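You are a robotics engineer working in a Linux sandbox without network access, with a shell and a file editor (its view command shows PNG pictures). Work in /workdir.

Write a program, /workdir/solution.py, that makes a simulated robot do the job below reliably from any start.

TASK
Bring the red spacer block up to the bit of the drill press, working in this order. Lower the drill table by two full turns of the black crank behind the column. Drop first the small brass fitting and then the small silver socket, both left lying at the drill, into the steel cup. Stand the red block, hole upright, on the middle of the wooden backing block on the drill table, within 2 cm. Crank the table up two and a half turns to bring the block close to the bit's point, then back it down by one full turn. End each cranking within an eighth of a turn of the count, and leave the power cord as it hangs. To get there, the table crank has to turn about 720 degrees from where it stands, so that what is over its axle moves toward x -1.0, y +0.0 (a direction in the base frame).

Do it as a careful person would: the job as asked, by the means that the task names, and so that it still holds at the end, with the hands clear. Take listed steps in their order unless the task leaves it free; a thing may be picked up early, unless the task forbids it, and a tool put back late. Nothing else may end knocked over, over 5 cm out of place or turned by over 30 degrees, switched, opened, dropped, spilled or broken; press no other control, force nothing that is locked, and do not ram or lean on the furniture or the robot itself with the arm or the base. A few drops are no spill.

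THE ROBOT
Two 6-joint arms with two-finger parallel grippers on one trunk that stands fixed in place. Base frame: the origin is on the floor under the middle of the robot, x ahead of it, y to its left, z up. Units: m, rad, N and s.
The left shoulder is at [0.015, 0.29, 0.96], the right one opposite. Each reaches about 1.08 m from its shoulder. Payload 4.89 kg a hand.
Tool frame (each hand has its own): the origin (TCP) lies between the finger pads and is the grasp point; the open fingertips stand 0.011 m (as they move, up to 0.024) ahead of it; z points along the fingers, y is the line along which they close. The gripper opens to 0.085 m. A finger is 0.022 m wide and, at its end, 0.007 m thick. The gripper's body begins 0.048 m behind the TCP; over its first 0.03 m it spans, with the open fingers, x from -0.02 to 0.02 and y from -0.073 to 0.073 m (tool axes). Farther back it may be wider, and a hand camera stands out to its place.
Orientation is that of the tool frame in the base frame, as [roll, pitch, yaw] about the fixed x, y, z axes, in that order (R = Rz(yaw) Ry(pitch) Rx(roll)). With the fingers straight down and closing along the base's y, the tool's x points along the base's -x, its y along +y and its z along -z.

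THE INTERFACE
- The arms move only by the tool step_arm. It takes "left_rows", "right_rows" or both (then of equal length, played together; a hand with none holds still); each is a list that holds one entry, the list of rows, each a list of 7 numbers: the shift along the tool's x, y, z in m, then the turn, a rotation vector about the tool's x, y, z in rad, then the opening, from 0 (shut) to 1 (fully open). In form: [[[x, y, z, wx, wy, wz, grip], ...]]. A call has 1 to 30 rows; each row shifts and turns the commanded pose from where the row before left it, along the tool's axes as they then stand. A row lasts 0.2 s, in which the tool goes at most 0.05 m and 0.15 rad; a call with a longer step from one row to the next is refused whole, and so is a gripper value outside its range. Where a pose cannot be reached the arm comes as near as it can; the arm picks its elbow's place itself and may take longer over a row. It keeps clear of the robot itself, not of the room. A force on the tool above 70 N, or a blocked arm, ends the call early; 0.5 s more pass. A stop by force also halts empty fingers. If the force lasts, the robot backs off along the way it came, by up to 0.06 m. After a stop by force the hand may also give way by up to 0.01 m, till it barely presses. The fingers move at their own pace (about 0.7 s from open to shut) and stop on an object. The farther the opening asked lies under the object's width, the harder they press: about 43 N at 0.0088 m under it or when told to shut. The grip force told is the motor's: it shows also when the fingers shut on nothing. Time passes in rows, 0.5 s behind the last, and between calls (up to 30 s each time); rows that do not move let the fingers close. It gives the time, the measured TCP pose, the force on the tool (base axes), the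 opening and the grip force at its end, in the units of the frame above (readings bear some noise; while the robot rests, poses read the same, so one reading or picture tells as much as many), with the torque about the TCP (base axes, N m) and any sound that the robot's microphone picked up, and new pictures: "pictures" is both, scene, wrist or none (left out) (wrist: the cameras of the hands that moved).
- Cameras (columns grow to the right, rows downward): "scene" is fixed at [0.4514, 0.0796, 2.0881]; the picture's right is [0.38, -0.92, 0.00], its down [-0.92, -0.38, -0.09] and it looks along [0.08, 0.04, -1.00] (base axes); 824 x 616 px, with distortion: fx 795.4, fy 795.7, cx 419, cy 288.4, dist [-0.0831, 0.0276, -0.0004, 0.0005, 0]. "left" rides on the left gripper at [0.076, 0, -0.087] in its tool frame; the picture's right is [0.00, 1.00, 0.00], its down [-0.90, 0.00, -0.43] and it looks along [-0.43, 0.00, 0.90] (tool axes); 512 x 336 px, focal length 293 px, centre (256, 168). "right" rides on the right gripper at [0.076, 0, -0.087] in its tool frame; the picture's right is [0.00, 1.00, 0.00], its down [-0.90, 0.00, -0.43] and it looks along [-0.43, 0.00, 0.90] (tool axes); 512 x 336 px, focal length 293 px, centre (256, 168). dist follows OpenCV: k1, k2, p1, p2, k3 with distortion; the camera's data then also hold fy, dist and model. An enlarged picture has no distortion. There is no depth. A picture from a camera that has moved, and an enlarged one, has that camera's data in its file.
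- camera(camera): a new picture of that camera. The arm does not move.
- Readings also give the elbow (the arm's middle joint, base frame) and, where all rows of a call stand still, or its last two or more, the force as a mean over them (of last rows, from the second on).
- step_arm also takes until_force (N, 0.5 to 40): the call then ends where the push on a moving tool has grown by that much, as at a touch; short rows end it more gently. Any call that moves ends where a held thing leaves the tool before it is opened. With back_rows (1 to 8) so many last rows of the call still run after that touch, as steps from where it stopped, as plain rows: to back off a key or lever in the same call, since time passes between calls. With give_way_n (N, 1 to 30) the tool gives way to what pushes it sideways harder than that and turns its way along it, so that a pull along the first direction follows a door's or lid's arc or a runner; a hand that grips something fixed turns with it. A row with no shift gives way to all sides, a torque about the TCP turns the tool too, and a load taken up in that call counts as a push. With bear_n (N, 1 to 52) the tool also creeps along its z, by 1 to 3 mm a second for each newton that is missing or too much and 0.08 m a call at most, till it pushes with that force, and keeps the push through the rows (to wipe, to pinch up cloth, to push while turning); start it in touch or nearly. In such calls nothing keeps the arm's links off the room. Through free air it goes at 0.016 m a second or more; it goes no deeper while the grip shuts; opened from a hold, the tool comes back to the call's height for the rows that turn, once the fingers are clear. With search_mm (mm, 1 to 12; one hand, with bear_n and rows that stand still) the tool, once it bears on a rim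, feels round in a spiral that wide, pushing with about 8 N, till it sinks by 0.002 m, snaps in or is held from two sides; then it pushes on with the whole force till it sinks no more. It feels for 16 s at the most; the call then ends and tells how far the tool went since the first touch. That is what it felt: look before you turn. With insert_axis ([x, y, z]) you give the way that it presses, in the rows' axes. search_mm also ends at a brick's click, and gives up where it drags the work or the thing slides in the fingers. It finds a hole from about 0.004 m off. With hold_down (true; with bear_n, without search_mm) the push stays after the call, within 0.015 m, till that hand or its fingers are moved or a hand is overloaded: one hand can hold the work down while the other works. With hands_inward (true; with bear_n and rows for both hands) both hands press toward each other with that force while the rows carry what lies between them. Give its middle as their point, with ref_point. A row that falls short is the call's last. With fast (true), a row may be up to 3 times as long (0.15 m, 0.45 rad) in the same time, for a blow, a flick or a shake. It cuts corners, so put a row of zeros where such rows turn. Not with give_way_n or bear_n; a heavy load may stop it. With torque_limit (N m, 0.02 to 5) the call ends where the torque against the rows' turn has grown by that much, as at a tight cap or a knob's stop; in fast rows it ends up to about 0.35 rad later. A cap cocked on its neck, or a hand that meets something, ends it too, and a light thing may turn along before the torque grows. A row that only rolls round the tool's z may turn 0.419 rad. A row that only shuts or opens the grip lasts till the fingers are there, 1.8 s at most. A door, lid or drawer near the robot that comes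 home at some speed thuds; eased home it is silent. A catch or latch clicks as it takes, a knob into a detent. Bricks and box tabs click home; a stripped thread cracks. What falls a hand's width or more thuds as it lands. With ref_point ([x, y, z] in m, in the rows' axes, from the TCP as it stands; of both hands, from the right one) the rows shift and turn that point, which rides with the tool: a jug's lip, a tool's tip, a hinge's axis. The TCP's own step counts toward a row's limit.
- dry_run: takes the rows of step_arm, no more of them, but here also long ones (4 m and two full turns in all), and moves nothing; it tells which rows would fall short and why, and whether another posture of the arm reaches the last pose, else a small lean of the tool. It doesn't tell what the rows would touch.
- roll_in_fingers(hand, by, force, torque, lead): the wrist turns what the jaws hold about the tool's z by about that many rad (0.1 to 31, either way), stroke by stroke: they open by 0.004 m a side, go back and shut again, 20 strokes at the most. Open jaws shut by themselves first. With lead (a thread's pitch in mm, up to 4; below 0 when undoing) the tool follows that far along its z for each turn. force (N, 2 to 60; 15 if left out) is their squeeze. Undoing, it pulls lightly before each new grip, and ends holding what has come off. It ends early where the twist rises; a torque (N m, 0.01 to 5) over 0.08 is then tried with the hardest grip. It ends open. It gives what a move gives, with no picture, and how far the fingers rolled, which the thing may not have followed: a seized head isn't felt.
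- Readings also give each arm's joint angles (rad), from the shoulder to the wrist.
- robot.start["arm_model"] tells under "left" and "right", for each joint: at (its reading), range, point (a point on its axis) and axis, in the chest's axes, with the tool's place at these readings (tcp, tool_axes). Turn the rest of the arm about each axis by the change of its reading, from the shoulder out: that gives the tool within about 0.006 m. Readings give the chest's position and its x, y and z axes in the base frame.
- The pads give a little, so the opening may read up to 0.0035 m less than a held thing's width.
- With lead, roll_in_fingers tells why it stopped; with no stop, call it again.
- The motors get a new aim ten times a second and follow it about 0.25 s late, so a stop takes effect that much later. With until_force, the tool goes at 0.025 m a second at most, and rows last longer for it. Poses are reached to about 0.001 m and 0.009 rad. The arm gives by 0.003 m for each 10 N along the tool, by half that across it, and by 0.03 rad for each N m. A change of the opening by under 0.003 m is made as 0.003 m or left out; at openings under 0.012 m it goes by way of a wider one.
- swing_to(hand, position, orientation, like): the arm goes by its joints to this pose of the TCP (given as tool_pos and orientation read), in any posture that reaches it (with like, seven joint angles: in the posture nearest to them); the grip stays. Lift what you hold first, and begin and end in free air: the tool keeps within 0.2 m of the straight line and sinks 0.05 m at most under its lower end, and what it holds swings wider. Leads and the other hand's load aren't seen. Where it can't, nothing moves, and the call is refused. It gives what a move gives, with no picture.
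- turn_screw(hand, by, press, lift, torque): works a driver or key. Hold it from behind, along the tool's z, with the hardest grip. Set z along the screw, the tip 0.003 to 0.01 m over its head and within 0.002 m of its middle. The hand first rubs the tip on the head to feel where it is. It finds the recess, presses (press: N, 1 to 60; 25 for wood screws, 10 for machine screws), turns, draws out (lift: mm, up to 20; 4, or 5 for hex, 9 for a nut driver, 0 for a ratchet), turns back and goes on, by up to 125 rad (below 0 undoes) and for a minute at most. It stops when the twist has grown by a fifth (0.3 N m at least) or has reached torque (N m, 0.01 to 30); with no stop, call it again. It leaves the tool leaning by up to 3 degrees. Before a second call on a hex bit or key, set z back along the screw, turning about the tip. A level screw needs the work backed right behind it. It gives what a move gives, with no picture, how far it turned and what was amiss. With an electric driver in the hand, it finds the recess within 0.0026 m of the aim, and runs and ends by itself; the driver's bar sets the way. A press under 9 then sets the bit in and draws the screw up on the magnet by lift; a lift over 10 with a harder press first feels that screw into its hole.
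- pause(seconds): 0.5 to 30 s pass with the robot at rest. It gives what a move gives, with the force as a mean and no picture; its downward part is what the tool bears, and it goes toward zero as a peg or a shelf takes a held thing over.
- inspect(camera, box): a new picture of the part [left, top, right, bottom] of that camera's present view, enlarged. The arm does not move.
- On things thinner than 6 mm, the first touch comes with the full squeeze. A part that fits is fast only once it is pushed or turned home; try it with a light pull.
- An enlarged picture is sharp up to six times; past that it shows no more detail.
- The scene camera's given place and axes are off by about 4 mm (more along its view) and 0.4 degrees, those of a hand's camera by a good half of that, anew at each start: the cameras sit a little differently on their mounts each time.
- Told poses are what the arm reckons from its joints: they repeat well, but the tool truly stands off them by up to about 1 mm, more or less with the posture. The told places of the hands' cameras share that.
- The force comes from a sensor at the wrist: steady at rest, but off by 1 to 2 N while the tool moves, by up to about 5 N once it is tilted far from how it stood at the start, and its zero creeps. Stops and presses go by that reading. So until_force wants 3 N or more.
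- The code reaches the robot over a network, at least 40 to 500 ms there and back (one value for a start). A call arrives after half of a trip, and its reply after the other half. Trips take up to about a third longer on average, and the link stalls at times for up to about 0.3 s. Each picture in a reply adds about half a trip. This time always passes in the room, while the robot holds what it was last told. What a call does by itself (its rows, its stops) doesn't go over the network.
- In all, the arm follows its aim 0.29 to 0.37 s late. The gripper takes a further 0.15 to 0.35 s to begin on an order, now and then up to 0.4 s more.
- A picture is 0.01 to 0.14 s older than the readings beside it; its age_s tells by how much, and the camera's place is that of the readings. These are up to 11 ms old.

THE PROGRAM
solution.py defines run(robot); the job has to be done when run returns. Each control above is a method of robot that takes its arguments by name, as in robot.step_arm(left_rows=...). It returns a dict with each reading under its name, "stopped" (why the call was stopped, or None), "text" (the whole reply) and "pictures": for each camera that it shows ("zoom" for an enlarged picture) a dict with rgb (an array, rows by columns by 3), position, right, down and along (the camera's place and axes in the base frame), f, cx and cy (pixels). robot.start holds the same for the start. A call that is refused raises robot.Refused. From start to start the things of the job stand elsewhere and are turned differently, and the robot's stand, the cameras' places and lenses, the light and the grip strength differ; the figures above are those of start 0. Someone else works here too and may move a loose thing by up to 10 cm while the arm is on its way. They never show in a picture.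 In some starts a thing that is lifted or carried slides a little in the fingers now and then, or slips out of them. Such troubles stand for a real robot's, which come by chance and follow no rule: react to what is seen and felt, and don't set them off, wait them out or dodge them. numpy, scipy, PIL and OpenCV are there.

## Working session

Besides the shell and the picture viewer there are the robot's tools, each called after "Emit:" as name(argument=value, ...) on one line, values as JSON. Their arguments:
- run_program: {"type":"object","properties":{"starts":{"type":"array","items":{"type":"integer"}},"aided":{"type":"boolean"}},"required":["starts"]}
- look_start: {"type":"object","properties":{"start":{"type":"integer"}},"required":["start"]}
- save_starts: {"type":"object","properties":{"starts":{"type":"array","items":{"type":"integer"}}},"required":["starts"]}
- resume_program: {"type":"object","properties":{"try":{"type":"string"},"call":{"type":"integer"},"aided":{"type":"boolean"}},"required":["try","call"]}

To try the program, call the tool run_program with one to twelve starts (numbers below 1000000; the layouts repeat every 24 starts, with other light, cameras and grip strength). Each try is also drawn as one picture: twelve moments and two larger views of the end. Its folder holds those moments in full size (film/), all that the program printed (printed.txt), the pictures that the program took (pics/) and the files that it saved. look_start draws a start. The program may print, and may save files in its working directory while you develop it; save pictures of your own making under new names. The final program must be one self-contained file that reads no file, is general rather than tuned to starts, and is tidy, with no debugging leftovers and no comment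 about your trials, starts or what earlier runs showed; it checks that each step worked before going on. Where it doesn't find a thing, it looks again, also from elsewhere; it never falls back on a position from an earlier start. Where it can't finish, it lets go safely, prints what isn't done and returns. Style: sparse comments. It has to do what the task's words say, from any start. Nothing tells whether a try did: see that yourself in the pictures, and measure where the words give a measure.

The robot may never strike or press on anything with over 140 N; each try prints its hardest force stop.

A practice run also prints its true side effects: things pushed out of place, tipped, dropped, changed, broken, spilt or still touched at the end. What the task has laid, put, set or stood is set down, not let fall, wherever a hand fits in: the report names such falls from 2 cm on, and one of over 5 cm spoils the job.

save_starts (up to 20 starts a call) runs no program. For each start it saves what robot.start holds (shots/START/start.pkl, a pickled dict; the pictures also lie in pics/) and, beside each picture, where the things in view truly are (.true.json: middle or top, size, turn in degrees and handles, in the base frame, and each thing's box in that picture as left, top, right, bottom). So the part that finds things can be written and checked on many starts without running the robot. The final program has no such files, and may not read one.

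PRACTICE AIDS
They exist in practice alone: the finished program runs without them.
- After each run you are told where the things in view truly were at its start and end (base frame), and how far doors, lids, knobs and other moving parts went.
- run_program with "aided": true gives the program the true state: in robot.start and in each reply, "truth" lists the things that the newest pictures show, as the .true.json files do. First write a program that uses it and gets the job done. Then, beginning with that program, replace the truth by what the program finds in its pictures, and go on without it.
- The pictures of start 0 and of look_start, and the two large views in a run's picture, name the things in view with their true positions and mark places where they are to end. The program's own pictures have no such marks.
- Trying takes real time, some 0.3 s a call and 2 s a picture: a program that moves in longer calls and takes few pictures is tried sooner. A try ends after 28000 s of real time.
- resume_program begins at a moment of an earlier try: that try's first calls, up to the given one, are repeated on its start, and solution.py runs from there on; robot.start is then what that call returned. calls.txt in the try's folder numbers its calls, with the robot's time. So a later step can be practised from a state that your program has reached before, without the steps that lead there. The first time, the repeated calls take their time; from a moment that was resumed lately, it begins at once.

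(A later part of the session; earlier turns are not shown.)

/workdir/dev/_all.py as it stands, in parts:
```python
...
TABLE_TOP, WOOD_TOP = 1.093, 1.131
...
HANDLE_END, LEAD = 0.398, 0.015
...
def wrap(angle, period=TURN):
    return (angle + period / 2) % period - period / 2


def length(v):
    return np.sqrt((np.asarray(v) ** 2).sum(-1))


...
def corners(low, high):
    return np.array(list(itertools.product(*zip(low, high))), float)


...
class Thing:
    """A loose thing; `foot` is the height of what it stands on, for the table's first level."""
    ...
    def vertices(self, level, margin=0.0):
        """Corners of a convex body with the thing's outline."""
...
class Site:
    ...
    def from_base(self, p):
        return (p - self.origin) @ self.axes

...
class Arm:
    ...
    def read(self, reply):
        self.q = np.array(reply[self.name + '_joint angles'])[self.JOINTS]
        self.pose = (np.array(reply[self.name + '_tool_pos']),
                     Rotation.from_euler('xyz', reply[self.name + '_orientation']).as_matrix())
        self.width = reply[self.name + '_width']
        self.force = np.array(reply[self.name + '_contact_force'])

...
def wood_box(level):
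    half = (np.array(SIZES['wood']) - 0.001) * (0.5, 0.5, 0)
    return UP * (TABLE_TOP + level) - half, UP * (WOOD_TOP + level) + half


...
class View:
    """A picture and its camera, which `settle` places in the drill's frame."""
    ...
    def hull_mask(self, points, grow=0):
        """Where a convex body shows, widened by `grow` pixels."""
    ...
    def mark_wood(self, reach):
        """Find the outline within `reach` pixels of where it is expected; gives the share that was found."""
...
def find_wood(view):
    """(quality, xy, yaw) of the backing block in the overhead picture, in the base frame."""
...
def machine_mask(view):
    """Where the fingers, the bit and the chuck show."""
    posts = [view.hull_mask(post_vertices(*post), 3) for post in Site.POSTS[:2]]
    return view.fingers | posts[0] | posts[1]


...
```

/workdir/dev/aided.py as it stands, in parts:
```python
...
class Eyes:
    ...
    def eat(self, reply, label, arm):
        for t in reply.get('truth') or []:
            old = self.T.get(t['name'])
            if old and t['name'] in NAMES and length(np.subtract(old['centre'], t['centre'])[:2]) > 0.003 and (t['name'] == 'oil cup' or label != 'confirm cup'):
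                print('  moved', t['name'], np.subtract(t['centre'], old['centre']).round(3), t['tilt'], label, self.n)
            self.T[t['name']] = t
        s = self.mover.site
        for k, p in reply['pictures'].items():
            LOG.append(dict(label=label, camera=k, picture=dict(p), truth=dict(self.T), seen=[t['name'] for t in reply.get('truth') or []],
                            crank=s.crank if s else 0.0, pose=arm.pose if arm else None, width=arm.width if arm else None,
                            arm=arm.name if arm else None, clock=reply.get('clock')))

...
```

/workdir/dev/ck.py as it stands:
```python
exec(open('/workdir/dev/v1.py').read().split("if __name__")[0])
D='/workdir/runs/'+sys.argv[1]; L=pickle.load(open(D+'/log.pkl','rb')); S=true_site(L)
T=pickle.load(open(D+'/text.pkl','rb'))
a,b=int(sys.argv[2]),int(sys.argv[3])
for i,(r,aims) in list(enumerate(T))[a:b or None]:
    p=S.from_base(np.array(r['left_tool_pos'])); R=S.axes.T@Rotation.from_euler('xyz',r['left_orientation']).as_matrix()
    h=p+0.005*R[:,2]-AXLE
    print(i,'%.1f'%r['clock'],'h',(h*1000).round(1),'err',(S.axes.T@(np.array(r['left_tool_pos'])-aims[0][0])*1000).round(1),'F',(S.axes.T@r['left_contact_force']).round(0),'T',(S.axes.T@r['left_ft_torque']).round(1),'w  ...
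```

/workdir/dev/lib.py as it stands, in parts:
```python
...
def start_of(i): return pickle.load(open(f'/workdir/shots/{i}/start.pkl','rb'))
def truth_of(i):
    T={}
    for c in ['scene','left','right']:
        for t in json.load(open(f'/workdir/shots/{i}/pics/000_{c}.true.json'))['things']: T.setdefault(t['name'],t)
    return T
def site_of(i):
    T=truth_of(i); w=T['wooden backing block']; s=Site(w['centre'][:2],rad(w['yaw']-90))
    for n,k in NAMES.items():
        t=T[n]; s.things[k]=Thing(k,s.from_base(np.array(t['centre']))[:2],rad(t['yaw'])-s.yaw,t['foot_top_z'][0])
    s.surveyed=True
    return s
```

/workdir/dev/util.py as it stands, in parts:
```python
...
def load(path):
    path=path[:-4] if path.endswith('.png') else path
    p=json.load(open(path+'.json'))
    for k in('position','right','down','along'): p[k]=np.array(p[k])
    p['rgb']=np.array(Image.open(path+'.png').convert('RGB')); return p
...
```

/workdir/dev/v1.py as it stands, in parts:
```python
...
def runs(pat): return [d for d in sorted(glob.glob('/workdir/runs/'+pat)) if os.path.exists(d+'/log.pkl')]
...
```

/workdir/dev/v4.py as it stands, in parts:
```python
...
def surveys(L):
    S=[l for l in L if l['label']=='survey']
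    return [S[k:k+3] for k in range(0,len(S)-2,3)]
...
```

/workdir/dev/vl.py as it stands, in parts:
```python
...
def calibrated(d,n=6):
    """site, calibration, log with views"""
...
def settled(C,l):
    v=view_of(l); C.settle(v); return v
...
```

View /workdir/dev/v.png

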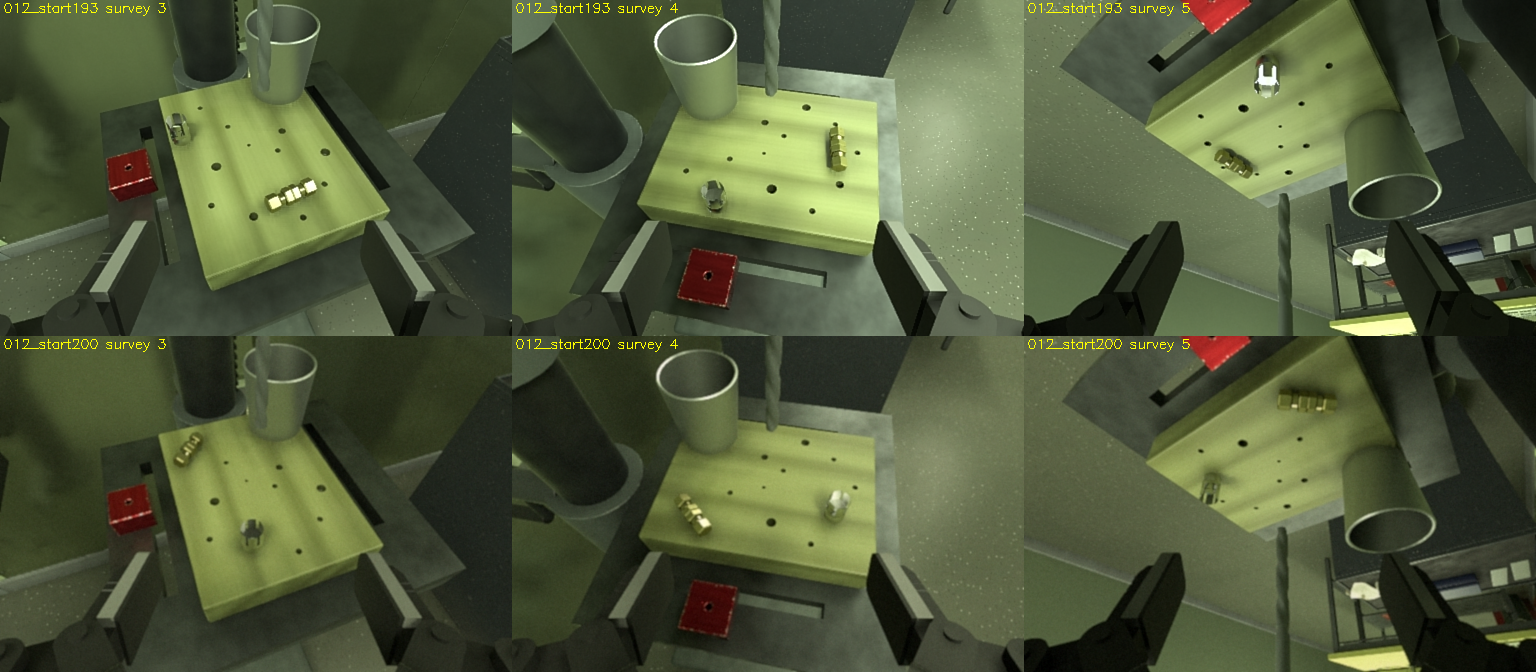

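```bash
cd /workdir; export OMP_NUM_THREADS=1; python3 dev/v4b.py '010*' > dev/o1.txt & python3 dev/v4b.py '007*' > dev/o2.txt; wait; cut -c1-150 dev/o1.txt dev/o2.txt; cat dev/v11.py
```

```text
100 [-0.2  0.5 -0. ] |0.74 |0.75 c 1.0 f 1.2/  2 0.84 s 0.9 0.59 |0.75 s 1.0 0.62 |0.75 |0.76 b 2.1/ -1 0.78:0:-2 0.88:-3:-1 0.84:-2:-3 0.78:1:2 0.78:
107 [ 0.   0.2 -0.4] |0.79 |0.82 c 2.6 f 0.6/  1 0.87 s 2.4 0.65 |0.82 s 2.3 0.66 |0.82 |0.82 b 1.5/ -2 0.76:0:-0 0.80:-1:-1 0.80:-1:-1 0.74:0:-1 0.74
t22 [-0.4  0.6  0.1] |0.75 |0.75 c 1.3 f 0.5/  3 0.59 s 2.0 0.46 |0.76 f 1.0/  1 0.61 s 2.0 0.49 |0.77 s 2.4 0.53 |0.75 b 0.8/  0 |0.74 0.72:0:-2 0.79
t23 [-1.  -0.1 -0.1] |0.76 |0.77 c 1.3 f 0.3/  3 0.88 s 1.8 0.59 0.69:-3:-3 0.80:-4:-3
rt3 [-0.6 -0.4  0. ] |0.75 |0.79 c 1.4 f 1.0/ -5 0.90 s 1.4 0.51 |0.79 s 1.6 0.47 |0.76 |0.80 b 0.6/  5 0.72:0:-2 0.80:-3:-5 0.79:-2:-5 0.73:1:-0 0.71
rt0 [-0.6  0.2  0.2] |0.75 |0.77 c 1.1 f 0.6/  1 0.87 s 1.2 0.56 |0.77 s 1.2 0.60 |0.76 |0.77 b 1.5/ -3 0.68:0:1 0.74:-3:-5 0.73:-2:-5 0.70:3:-0 0.69:
t10 [-0.3 -1.1  0. ] |0.79 |0.80 c 0.6 f 3.7/ -2 0.92 s 1.4 0.59 |0.80 s 1.7 0.57 |0.80 0.77:0:-1 0.86:-2:-5
rt2 [-0.4 -0.6  0.1] |0.76 |0.77 c 0.7 f 0.7/  0 0.90 s 0.7 0.51 |0.77 s 1.0 0.55 |0.77 |0.77 b 1.1/ -2 0.73:0:-3 0.78:-2:-5 0.79:-1:-6
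t22 [-0.4  0.8  0.1] |0.76 |0.75 c 1.1 f 1.0/  2 0.59 s 2.5 0.45 |0.75 f 0.8/  2 0.69 s 2.8 0.48 |0.76 s 2.4 0.51 |0.77 b 0.9/ -1 |0.76 0.71:0:-1 0.78
t23 [-0.7 -0.1 -0.1] |0.71 |0.76 c 1.8 f 0.3/  2 0.86 s 1.1 0.56 |0.76 s 1.4 0.58 |0.76 |0.78 b 1.4/ -3 0.65:1:3 0.78:1:0 0.77:1:1
rt3 [-0.6 -0.4  0. ] |0.75 |0.77 c 1.8 f 0.6/ -5 0.90 s 1.3 0.49 0.70:0:-2 0.78:-3:-4
rt5 [-1.1  0.4 -0.1] |0.73 |0.74 c 0.9 f 4.5/-10 0.85 s 1.4 0.53 0.80:0:-0 0.81:-3:-5
rt6 [-0.1  1.4  0.1] |0.79 |0.80 c 2.0 f 3.2/ -0 0.89 s 0.8 0.58 0.67:0:-3 0.71:-1:-4
exec(open('/workdir/dev/v4.py').read().split("if __name__")[0])
for d in sum([runs(p) for p in sys.argv[1:]],[]):
    if len(surveys(pickle.load(open(d+'/log.pkl','rb'))))<2: continue
    s,C,L,T=calibrated(d); o=[]; seen=set(); last=None
    for l in [l for l in L if l['label'].startswith('confirm')]:
        name=l['label'][8:]; first=name not in seen; seen.add(name); prev,last=last,name
        if not(first and name!='cup' or name=='cup' and prev in('fitting','socket')): continue
        v=settled(C,l); th=truths(l,s) if name!='cup' else {'cup':Thing('cup',s.from_base(np.array(l['truth']['oil cup']['centre']))[:2])}
        q,c=find_cup([v],th['cup']); null=max(np.nan_to_num(find_cup([v],replace(th['cup'],xy=th['cup'].xy+0.02*u[:2]))[0]) for u in ring(4))
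        o+=['|'+name[0],'c%.2f/%.2f'%(q,null)]+[e(c,th['cup'],0)]*(name=='cup')
        if name=='cup': continue
        cov=machine_mask(v)|v.hull_mask(th['cup'].vertices(v.level),4)
        E=Evidence([v],[redness(v,cov)],0) if name=='block' else Evidence([v],[glitter(v,cov|v.hull_mask(th['block'].vertices(v.level),5))],0.0015)
        c=E.cover(th[name]); t,f=E.fit(th[name]); o+=['%.2f(%.2f)+%.2f'%(c[0]/c[2],c[1]/c[2],(t-c[0])/c[2]),e(f,th[name],0)]
    print(d[-3:],*o,flush=True)
```

```bash
cd /workdir; export OMP_NUM_THREADS=1; cat runs/012_start196/printed.txt | cut -c1-400; python3 dev/ck.py 012_start196 -22 0 | cut -c1-200; tail -5 runs/012_start193/calls.txt | cut -c1-200; wc -l runs/012_start193/calls.txt
```

```text
set down 0.008674785311628908
File "solution.py", line 1247, in run | File "solution.py", line 1161, in run | File "solution.py", line 1090, in work_crank | File "solution.py", line 504, in play <run_path>.Blocked: the left arm fell short
96 474.4 h [-156.2  -21.7  122.5] err [ 271.6 -111.2  -62.9] F [-0.  0.  1.] T [-0. -0.  0.] w 0.0623 pitch 61 [1.8  2.11 1.37 0.92] 
97 479.8 h [ -84.5 -285.3  140.5] err [  71.1 -260.4   17.1] F [0. 0. 1.] T [ 0.1  0.1 -0.1] w 0.0623 pitch 37 [1.79 2.91 1.03 2.8 ] 
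98 481.6 h [ -84.4 -285.1  140.3] err [0.7 0.8 2. ] F [1. 0. 0.] T [ 0.   0.1 -0.2] w 0.0851 pitch 37 [1.79 2.91 1.03 2.8 ] 
99 490.7 h [-234.4 -366.8 -115.5] err [-148.6  -80.3 -256.7] F [0. 0. 2.] T [ 0.3  0.1 -0.1] w 0.0851 pitch 42 [ 2.22  3.86  0.64 -0.14] 
100 497.7 h [ -74.4   13.3 -109.2] err [156.3 376.8   4.9] F [-1.  1.  2.] T [ 0.1  0.4 -0.2] w 0.0851 pitch 0 [ 2.22  4.6   1.07 -1.58] 
101 500.0 h [ -74.6   13.1 -109.6] err [-0.7  0.1  0.4] F [-1.  1.  2.] T [ 0.1  0.3 -0.2] w 0.0505 pitch 0 [ 2.22  4.6   1.08 -1.58] 
102 504.1 h [  -0.4    0.3 -110.2] err [ 73.5 -12.7  -0.2] F [-1.  1.  3.] T [ 0.1  0.4 -0.3] w 0.0505 pitch 0 [ 2.    4.43  1.16 -1.58] 
103 505.9 h [  -0.8    0.1 -109.5] err [-0.8  0.1  0.5] F [-0.  2.  5.] T [ 0.1  0.4 -0.2] w 0.0217 pitch 0 [ 2.    4.43  1.16 -1.57] 
104 509.7 h [-70.    0.1 -67.4] err [-67.5   0.1  46.9] F [-1. -1.  0.] T [ 0.1 -0.1  0. ] w 0.0338 pitch 60 [ 1.98  2.62  1.3  -1.76] 
105 514.2 h [-71.2  -0.1 -72. ] err [-4.4 -0.2 -8.7] F [-5.  1. -6.] T [ 0.1  0.6 -0. ] w 0.0213 pitch 1 [ 2.23  4.49  1.12 -1.58] 
106 518.0 h [-70.1  -0.7  15.2] err [ 1.7 -0.7 87. ] F [-2. -1. -0.] T [ 0.1 -0.   0. ] w 0.0346 pitch 60 [ 1.85  2.4   1.3  -1.76] 
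107 522.0 h [-70.6   0.1  12.6] err [-3.8  0.1 -6.6] F [-3.  0. -7.] T [ 0.1  0.7 -0.2] w 0.0217 pitch 1 [ 2.24  4.26  1.12 -1.58] 
108 525.8 h [-0.5 -0.6 58.6] err [71.3 -0.6 47.9] F [ 1. -0.  1.] T [ 0.   0.1 -0. ] w 0.0338 pitch 60 [ 1.58  2.27  1.31 -1.74] 
109 530.2 h [-0.9  0.  57.9] err [-3.3  0.  -3.9] F [-3.  1.  2.] T [0.  0.5 0. ] w 0.0217 pitch 0 [ 2.02  4.05  1.16 -1.57] 
110 534.1 h [68.4 -0.7 20.4] err [ 70.9  -0.7 -32.8] F [-0. -1.  0.] T [0.1 0.  0. ] w 0.0338 pitch 60 [ 1.44  2.31  1.32 -1.72] 
111 538.2 h [67.6 -0.2 28. ] err [-4.1 -0.2  3.7] F [ 3.  3. 18.] T [ 0.   0.4 -0.3] w 0.0213 pitch -0 [ 1.81  4.03  1.19 -1.57] 
112 542.2 h [ 68.2  -0.6 -56.2] err [  1.4  -0.6 -71.9] F [ 0. -1.  1.] T [ 0.2 -0.   0.1] w 0.0338 pitch 60 [ 1.56  2.49  1.32 -1.72] 
113 546.3 h [ 67.4   0.7 -52.4] err [-3.3  1.2 -0.5] F [-3.  2. 15.] T [ 0.2  0.5 -0.3] w 0.0217 pitch -0 [ 1.81  4.19  1.2  -1.57] 
114 550.1 h [  0.2  -0.2 -94.8] err [-66.7  -0.2 -33. ] F [ 4. -0.  2.] T [ 0.1  0.2 -0. ] w 0.0350 pitch 60 [ 1.82  2.66  1.31 -1.73] 
115 554.3 h [ -0.4  -0.3 -94.5] err [-2.8 -0.3 -3.8] F [0. 1. 4.] T [ 0.2  0.3 -0.3] w 0.0217 pitch -0 [ 2.01  4.41  1.16 -1.57] 
116 557.9 h [-70.2  -0.6 -52.2] err [-67.7  -0.6  47.1] F [ 1. -0. -0.] T [ 0.   0.1 -0. ] w 0.0338 pitch 60 [ 1.96  2.58  1.29 -1.76] 
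117 562.0 h [-75.9   0.  -64.4] err [ -9.1   0.  -16. ] F [-19.   2. -24.] T [ 0.4  1.5 -0.3] w 0.0220 pitch 3 [ 2.26  4.43  1.11 -1.58] 
245 610.5 s step_arm
246 611.9 s step_arm
247 614.0 s step_arm
248 615.6 s step_arm
249 615.8 s camera
249 runs/012_start193/calls.txt
```

```bash
cd /workdir; export OMP_NUM_THREADS=1; cat > dev/v13.py <<'E'
exec(open('/workdir/dev/v4.py').read().split("if __name__")[0])
T0=truth_of(0)
for n in ('wooden backing block','oil cup'): print({k:v for k,v in T0[n].items() if k!='box'})
o=[]
for i in range(24):
    st=start_of(i); q,xy,yaw=find_wood(View(st['pictures']['scene'],'scene',0.0)); t=site_of(i)
    o.append('%d:%.2f/%.0f/%.0f'%(i,q,1000*length(xy-t.origin[:2]),np.degrees(wrap(yaw-t.yaw))))
print(*o)
E
cat > dev/v14.py <<'E'
exec(open('/workdir/dev/v4.py').read().split("if __name__")[0])
def bare(v,cup):
    box=corners(*wood_box(v.level)); top=v.hull_mask(box[box[:,2]>WOOD_TOP+v.level-0.001],-3)&~machine_mask(v)
    body=cup.vertices(v.level); inside=top&v.hull_mask(body,-3); outside=top&~v.hull_mask(body,3)
    if min(inside.sum(),outside.sum())<300: return np.nan
    hue=v.log[...,1]-v.log[...,2]
    return (v.yellow[inside]>0.8*np.percentile(v.yellow[outside],60)).mean()
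S=[];B={}
for d in runs('012*')+runs('010*'):
    if len(surveys(pickle.load(open(d+'/log.pkl','rb'))))<2: continue
    s,C,L,T=calibrated(d)
    for l in L:
        if l['label']=='survey':
            v=settled(C,l); lv=v.level; r=[]
            for k in(-1,0,1): v.level=lv+k*LEAD; r.append(v.mark_wood(3))
            v.level=lv; S.append(r)
        if l['label']=='survey' or l['label'].startswith('confirm'):
            v=settled(C,l); cup=Thing('cup',s.from_base(np.array(l['truth']['oil cup']['centre']))[:2])
            if d.endswith('22') and l['label']=='confirm cup': continue
            B.setdefault(l['label'],[]).append([bare(v,cup),bare(v,replace(cup,xy=cup.xy-0.06*cup.xy/length(cup.xy))),bare(v,replace(cup,xy=cup.xy-0.03*cup.xy/length(cup.xy)))])
print(np.percentile(S,[0,5,50,95,100],axis=0).T)
for k,b in B.items(): print(k,len(b),np.isnan(b).mean(0),'\n',np.nanpercentile(b,[0,5,50,95,100],axis=0).T)
E
python3 dev/v13.py > dev/o1.txt 2>&1 & python3 dev/v14.py > dev/o2.txt 2>&1; wait; cat dev/o1.txt dev/o2.txt; python3 dev/v11.py '012*' | cut -c1-330 | head -8
```

```text
{'name': 'wooden backing block', 'centre': [0.72, -0.04, 1.112], 'size': [0.21, 0.16, 0.038], 'yaw': 90.0, 'tilt': 0, 'foot_top_z': [1.093, 1.131]}
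{'name': 'oil cup', 'centre': [0.772, 0.035, 1.169], 'size': [0.072, 0.07, 0.075], 'yaw': 90.0, 'tilt': 0, 'foot_top_z': [1.131, 1.207]}
0:0.70/3/-1 1:0.56/1/-1 2:0.82/2/-1 3:0.79/13/-2 4:0.66/3/1 5:0.74/6/-2 6:0.74/13/-2 7:0.80/7/-1 8:0.71/7/-1 9:0.62/9/-0 10:0.81/13/-0 11:0.64/5/0 12:0.72/27/1 13:0.72/7/-1 14:0.77/4/-1 15:0.69/8/-2 16:0.75/13/2 17:0.77/11/-1 18:0.87/12/-1 19:0.69/2/-0 20:0.72/9/-1 21:0.72/10/-0 22:0.83/7/0 23:0.59/10/-1
[[0.0278 0.0826 0.2431 0.3478 0.413 ]
 [0.663  0.7391 0.8043 0.8592 0.8913]
 [0.     0.0139 0.1163 0.3478 0.4239]]
survey 240 [0. 0. 0.] 
 [[0.     0.     0.     0.     0.0053]
 [0.0041 0.2126 0.6401 0.9261 0.9629]
 [0.0025 0.117  0.3194 0.4862 0.527 ]]
confirm fitting 16 [0.125 0.    0.   ] 
 [[0.     0.     0.     0.     0.    ]
 [0.3764 0.5331 0.7254 0.8821 0.9147]
 [0.1758 0.1986 0.4093 0.4855 0.4866]]
confirm cup 71 [0.0282 0.169  0.0282] 
 [[0.     0.     0.     0.0309 0.1008]
 [0.0113 0.1055 0.9909 1.     1.    ]
 [0.     0.     0.2115 0.5509 0.7063]]
confirm socket 16 [0.0625 0.0625 0.0625] 
 [[0.     0.     0.     0.0003 0.0012]
 [0.4749 0.4849 0.7623 0.9364 0.9378]
 [0.1443 0.1848 0.3769 0.5361 0.5712]]
confirm block 43 [0.3488 0.     0.2326] 
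 [[0.     0.     0.     0.0824 0.0877]
 [0.0023 0.0445 0.2772 1.     1.    ]
 [0.     0.0013 0.1861 0.7074 1.    ]]
193 |f c0.51/0.14 0.70(0.76)+0.14  4.3 |c c0.87/0.29  2.1 |s cnan/0.16 0.61(0.90)+0.16  3.3 |c c-0.00/0.38  5.2 |b cnan/0.00 0.72(0.92)+0.06  2.1
196 |f c0.53/0.27 0.81(0.89)+0.11  3.1 |c c0.87/0.19  2.1 |s c0.71/0.17 0.69(0.90)+0.10  3.0 |c c0.05/0.25  5.1 |b cnan/0.00 0.76(0.93)+0.07  2.4
197 |f c0.44/0.26 0.47(0.50)+0.03  3.1 |c c0.89/0.40  1.1 |s cnan/0.13 0.67(0.87)+0.08  2.5 |c c-0.03/0.34  3.5 |b cnan/0.00 0.68(0.92)+0.06  4.6
198 |f cnan/0.00 0.24(0.78)+0.08  2.3 |c c0.76/0.19  5.2 |s c0.76/0.21 0.35(0.70)+0.20  4.7 |c cnan/0.41  1.4 |b c0.38/0.27 0.52(0.74)+0.16  6.1
200 |f cnan/0.00 0.49(0.65)+0.13  3.7 |c c0.72/0.28  3.5 |s c0.85/0.26 0.44(0.80)+0.06  3.4 |c cnan/0.00  5.1 |b cnan/0.00 0.77(0.89)+0.04  2.1
201 |f c0.42/0.22 0.80(0.85)+0.05  4.7 |c c0.82/0.24  1.4 |s c0.63/0.33 -0.02(0.69)+0.10  3.5 |c cnan/0.25  2.5 |b c0.39/0.31 0.49(0.72)+0.15  5.1
204 |f cnan/0.00 0.87(0.90)+0.04  1.6 |c cnan/0.23  2.8 |s c0.69/0.19 0.58(0.86)+0.09  3.0 |c c0.08/0.67  5.1 |b c0.43/0.29 0.57(0.75)+0.08  5.3
205 |f c0.80/0.28 0.89(0.92)+0.08  3.1 |c c-0.17/0.42  4.3 |s c0.61/0.29 0.38(0.72)+0.12  3.1 |c c-0.05/0.46  2.1 |b cnan/0.00 0.78(0.89)+0.06  1.8
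```

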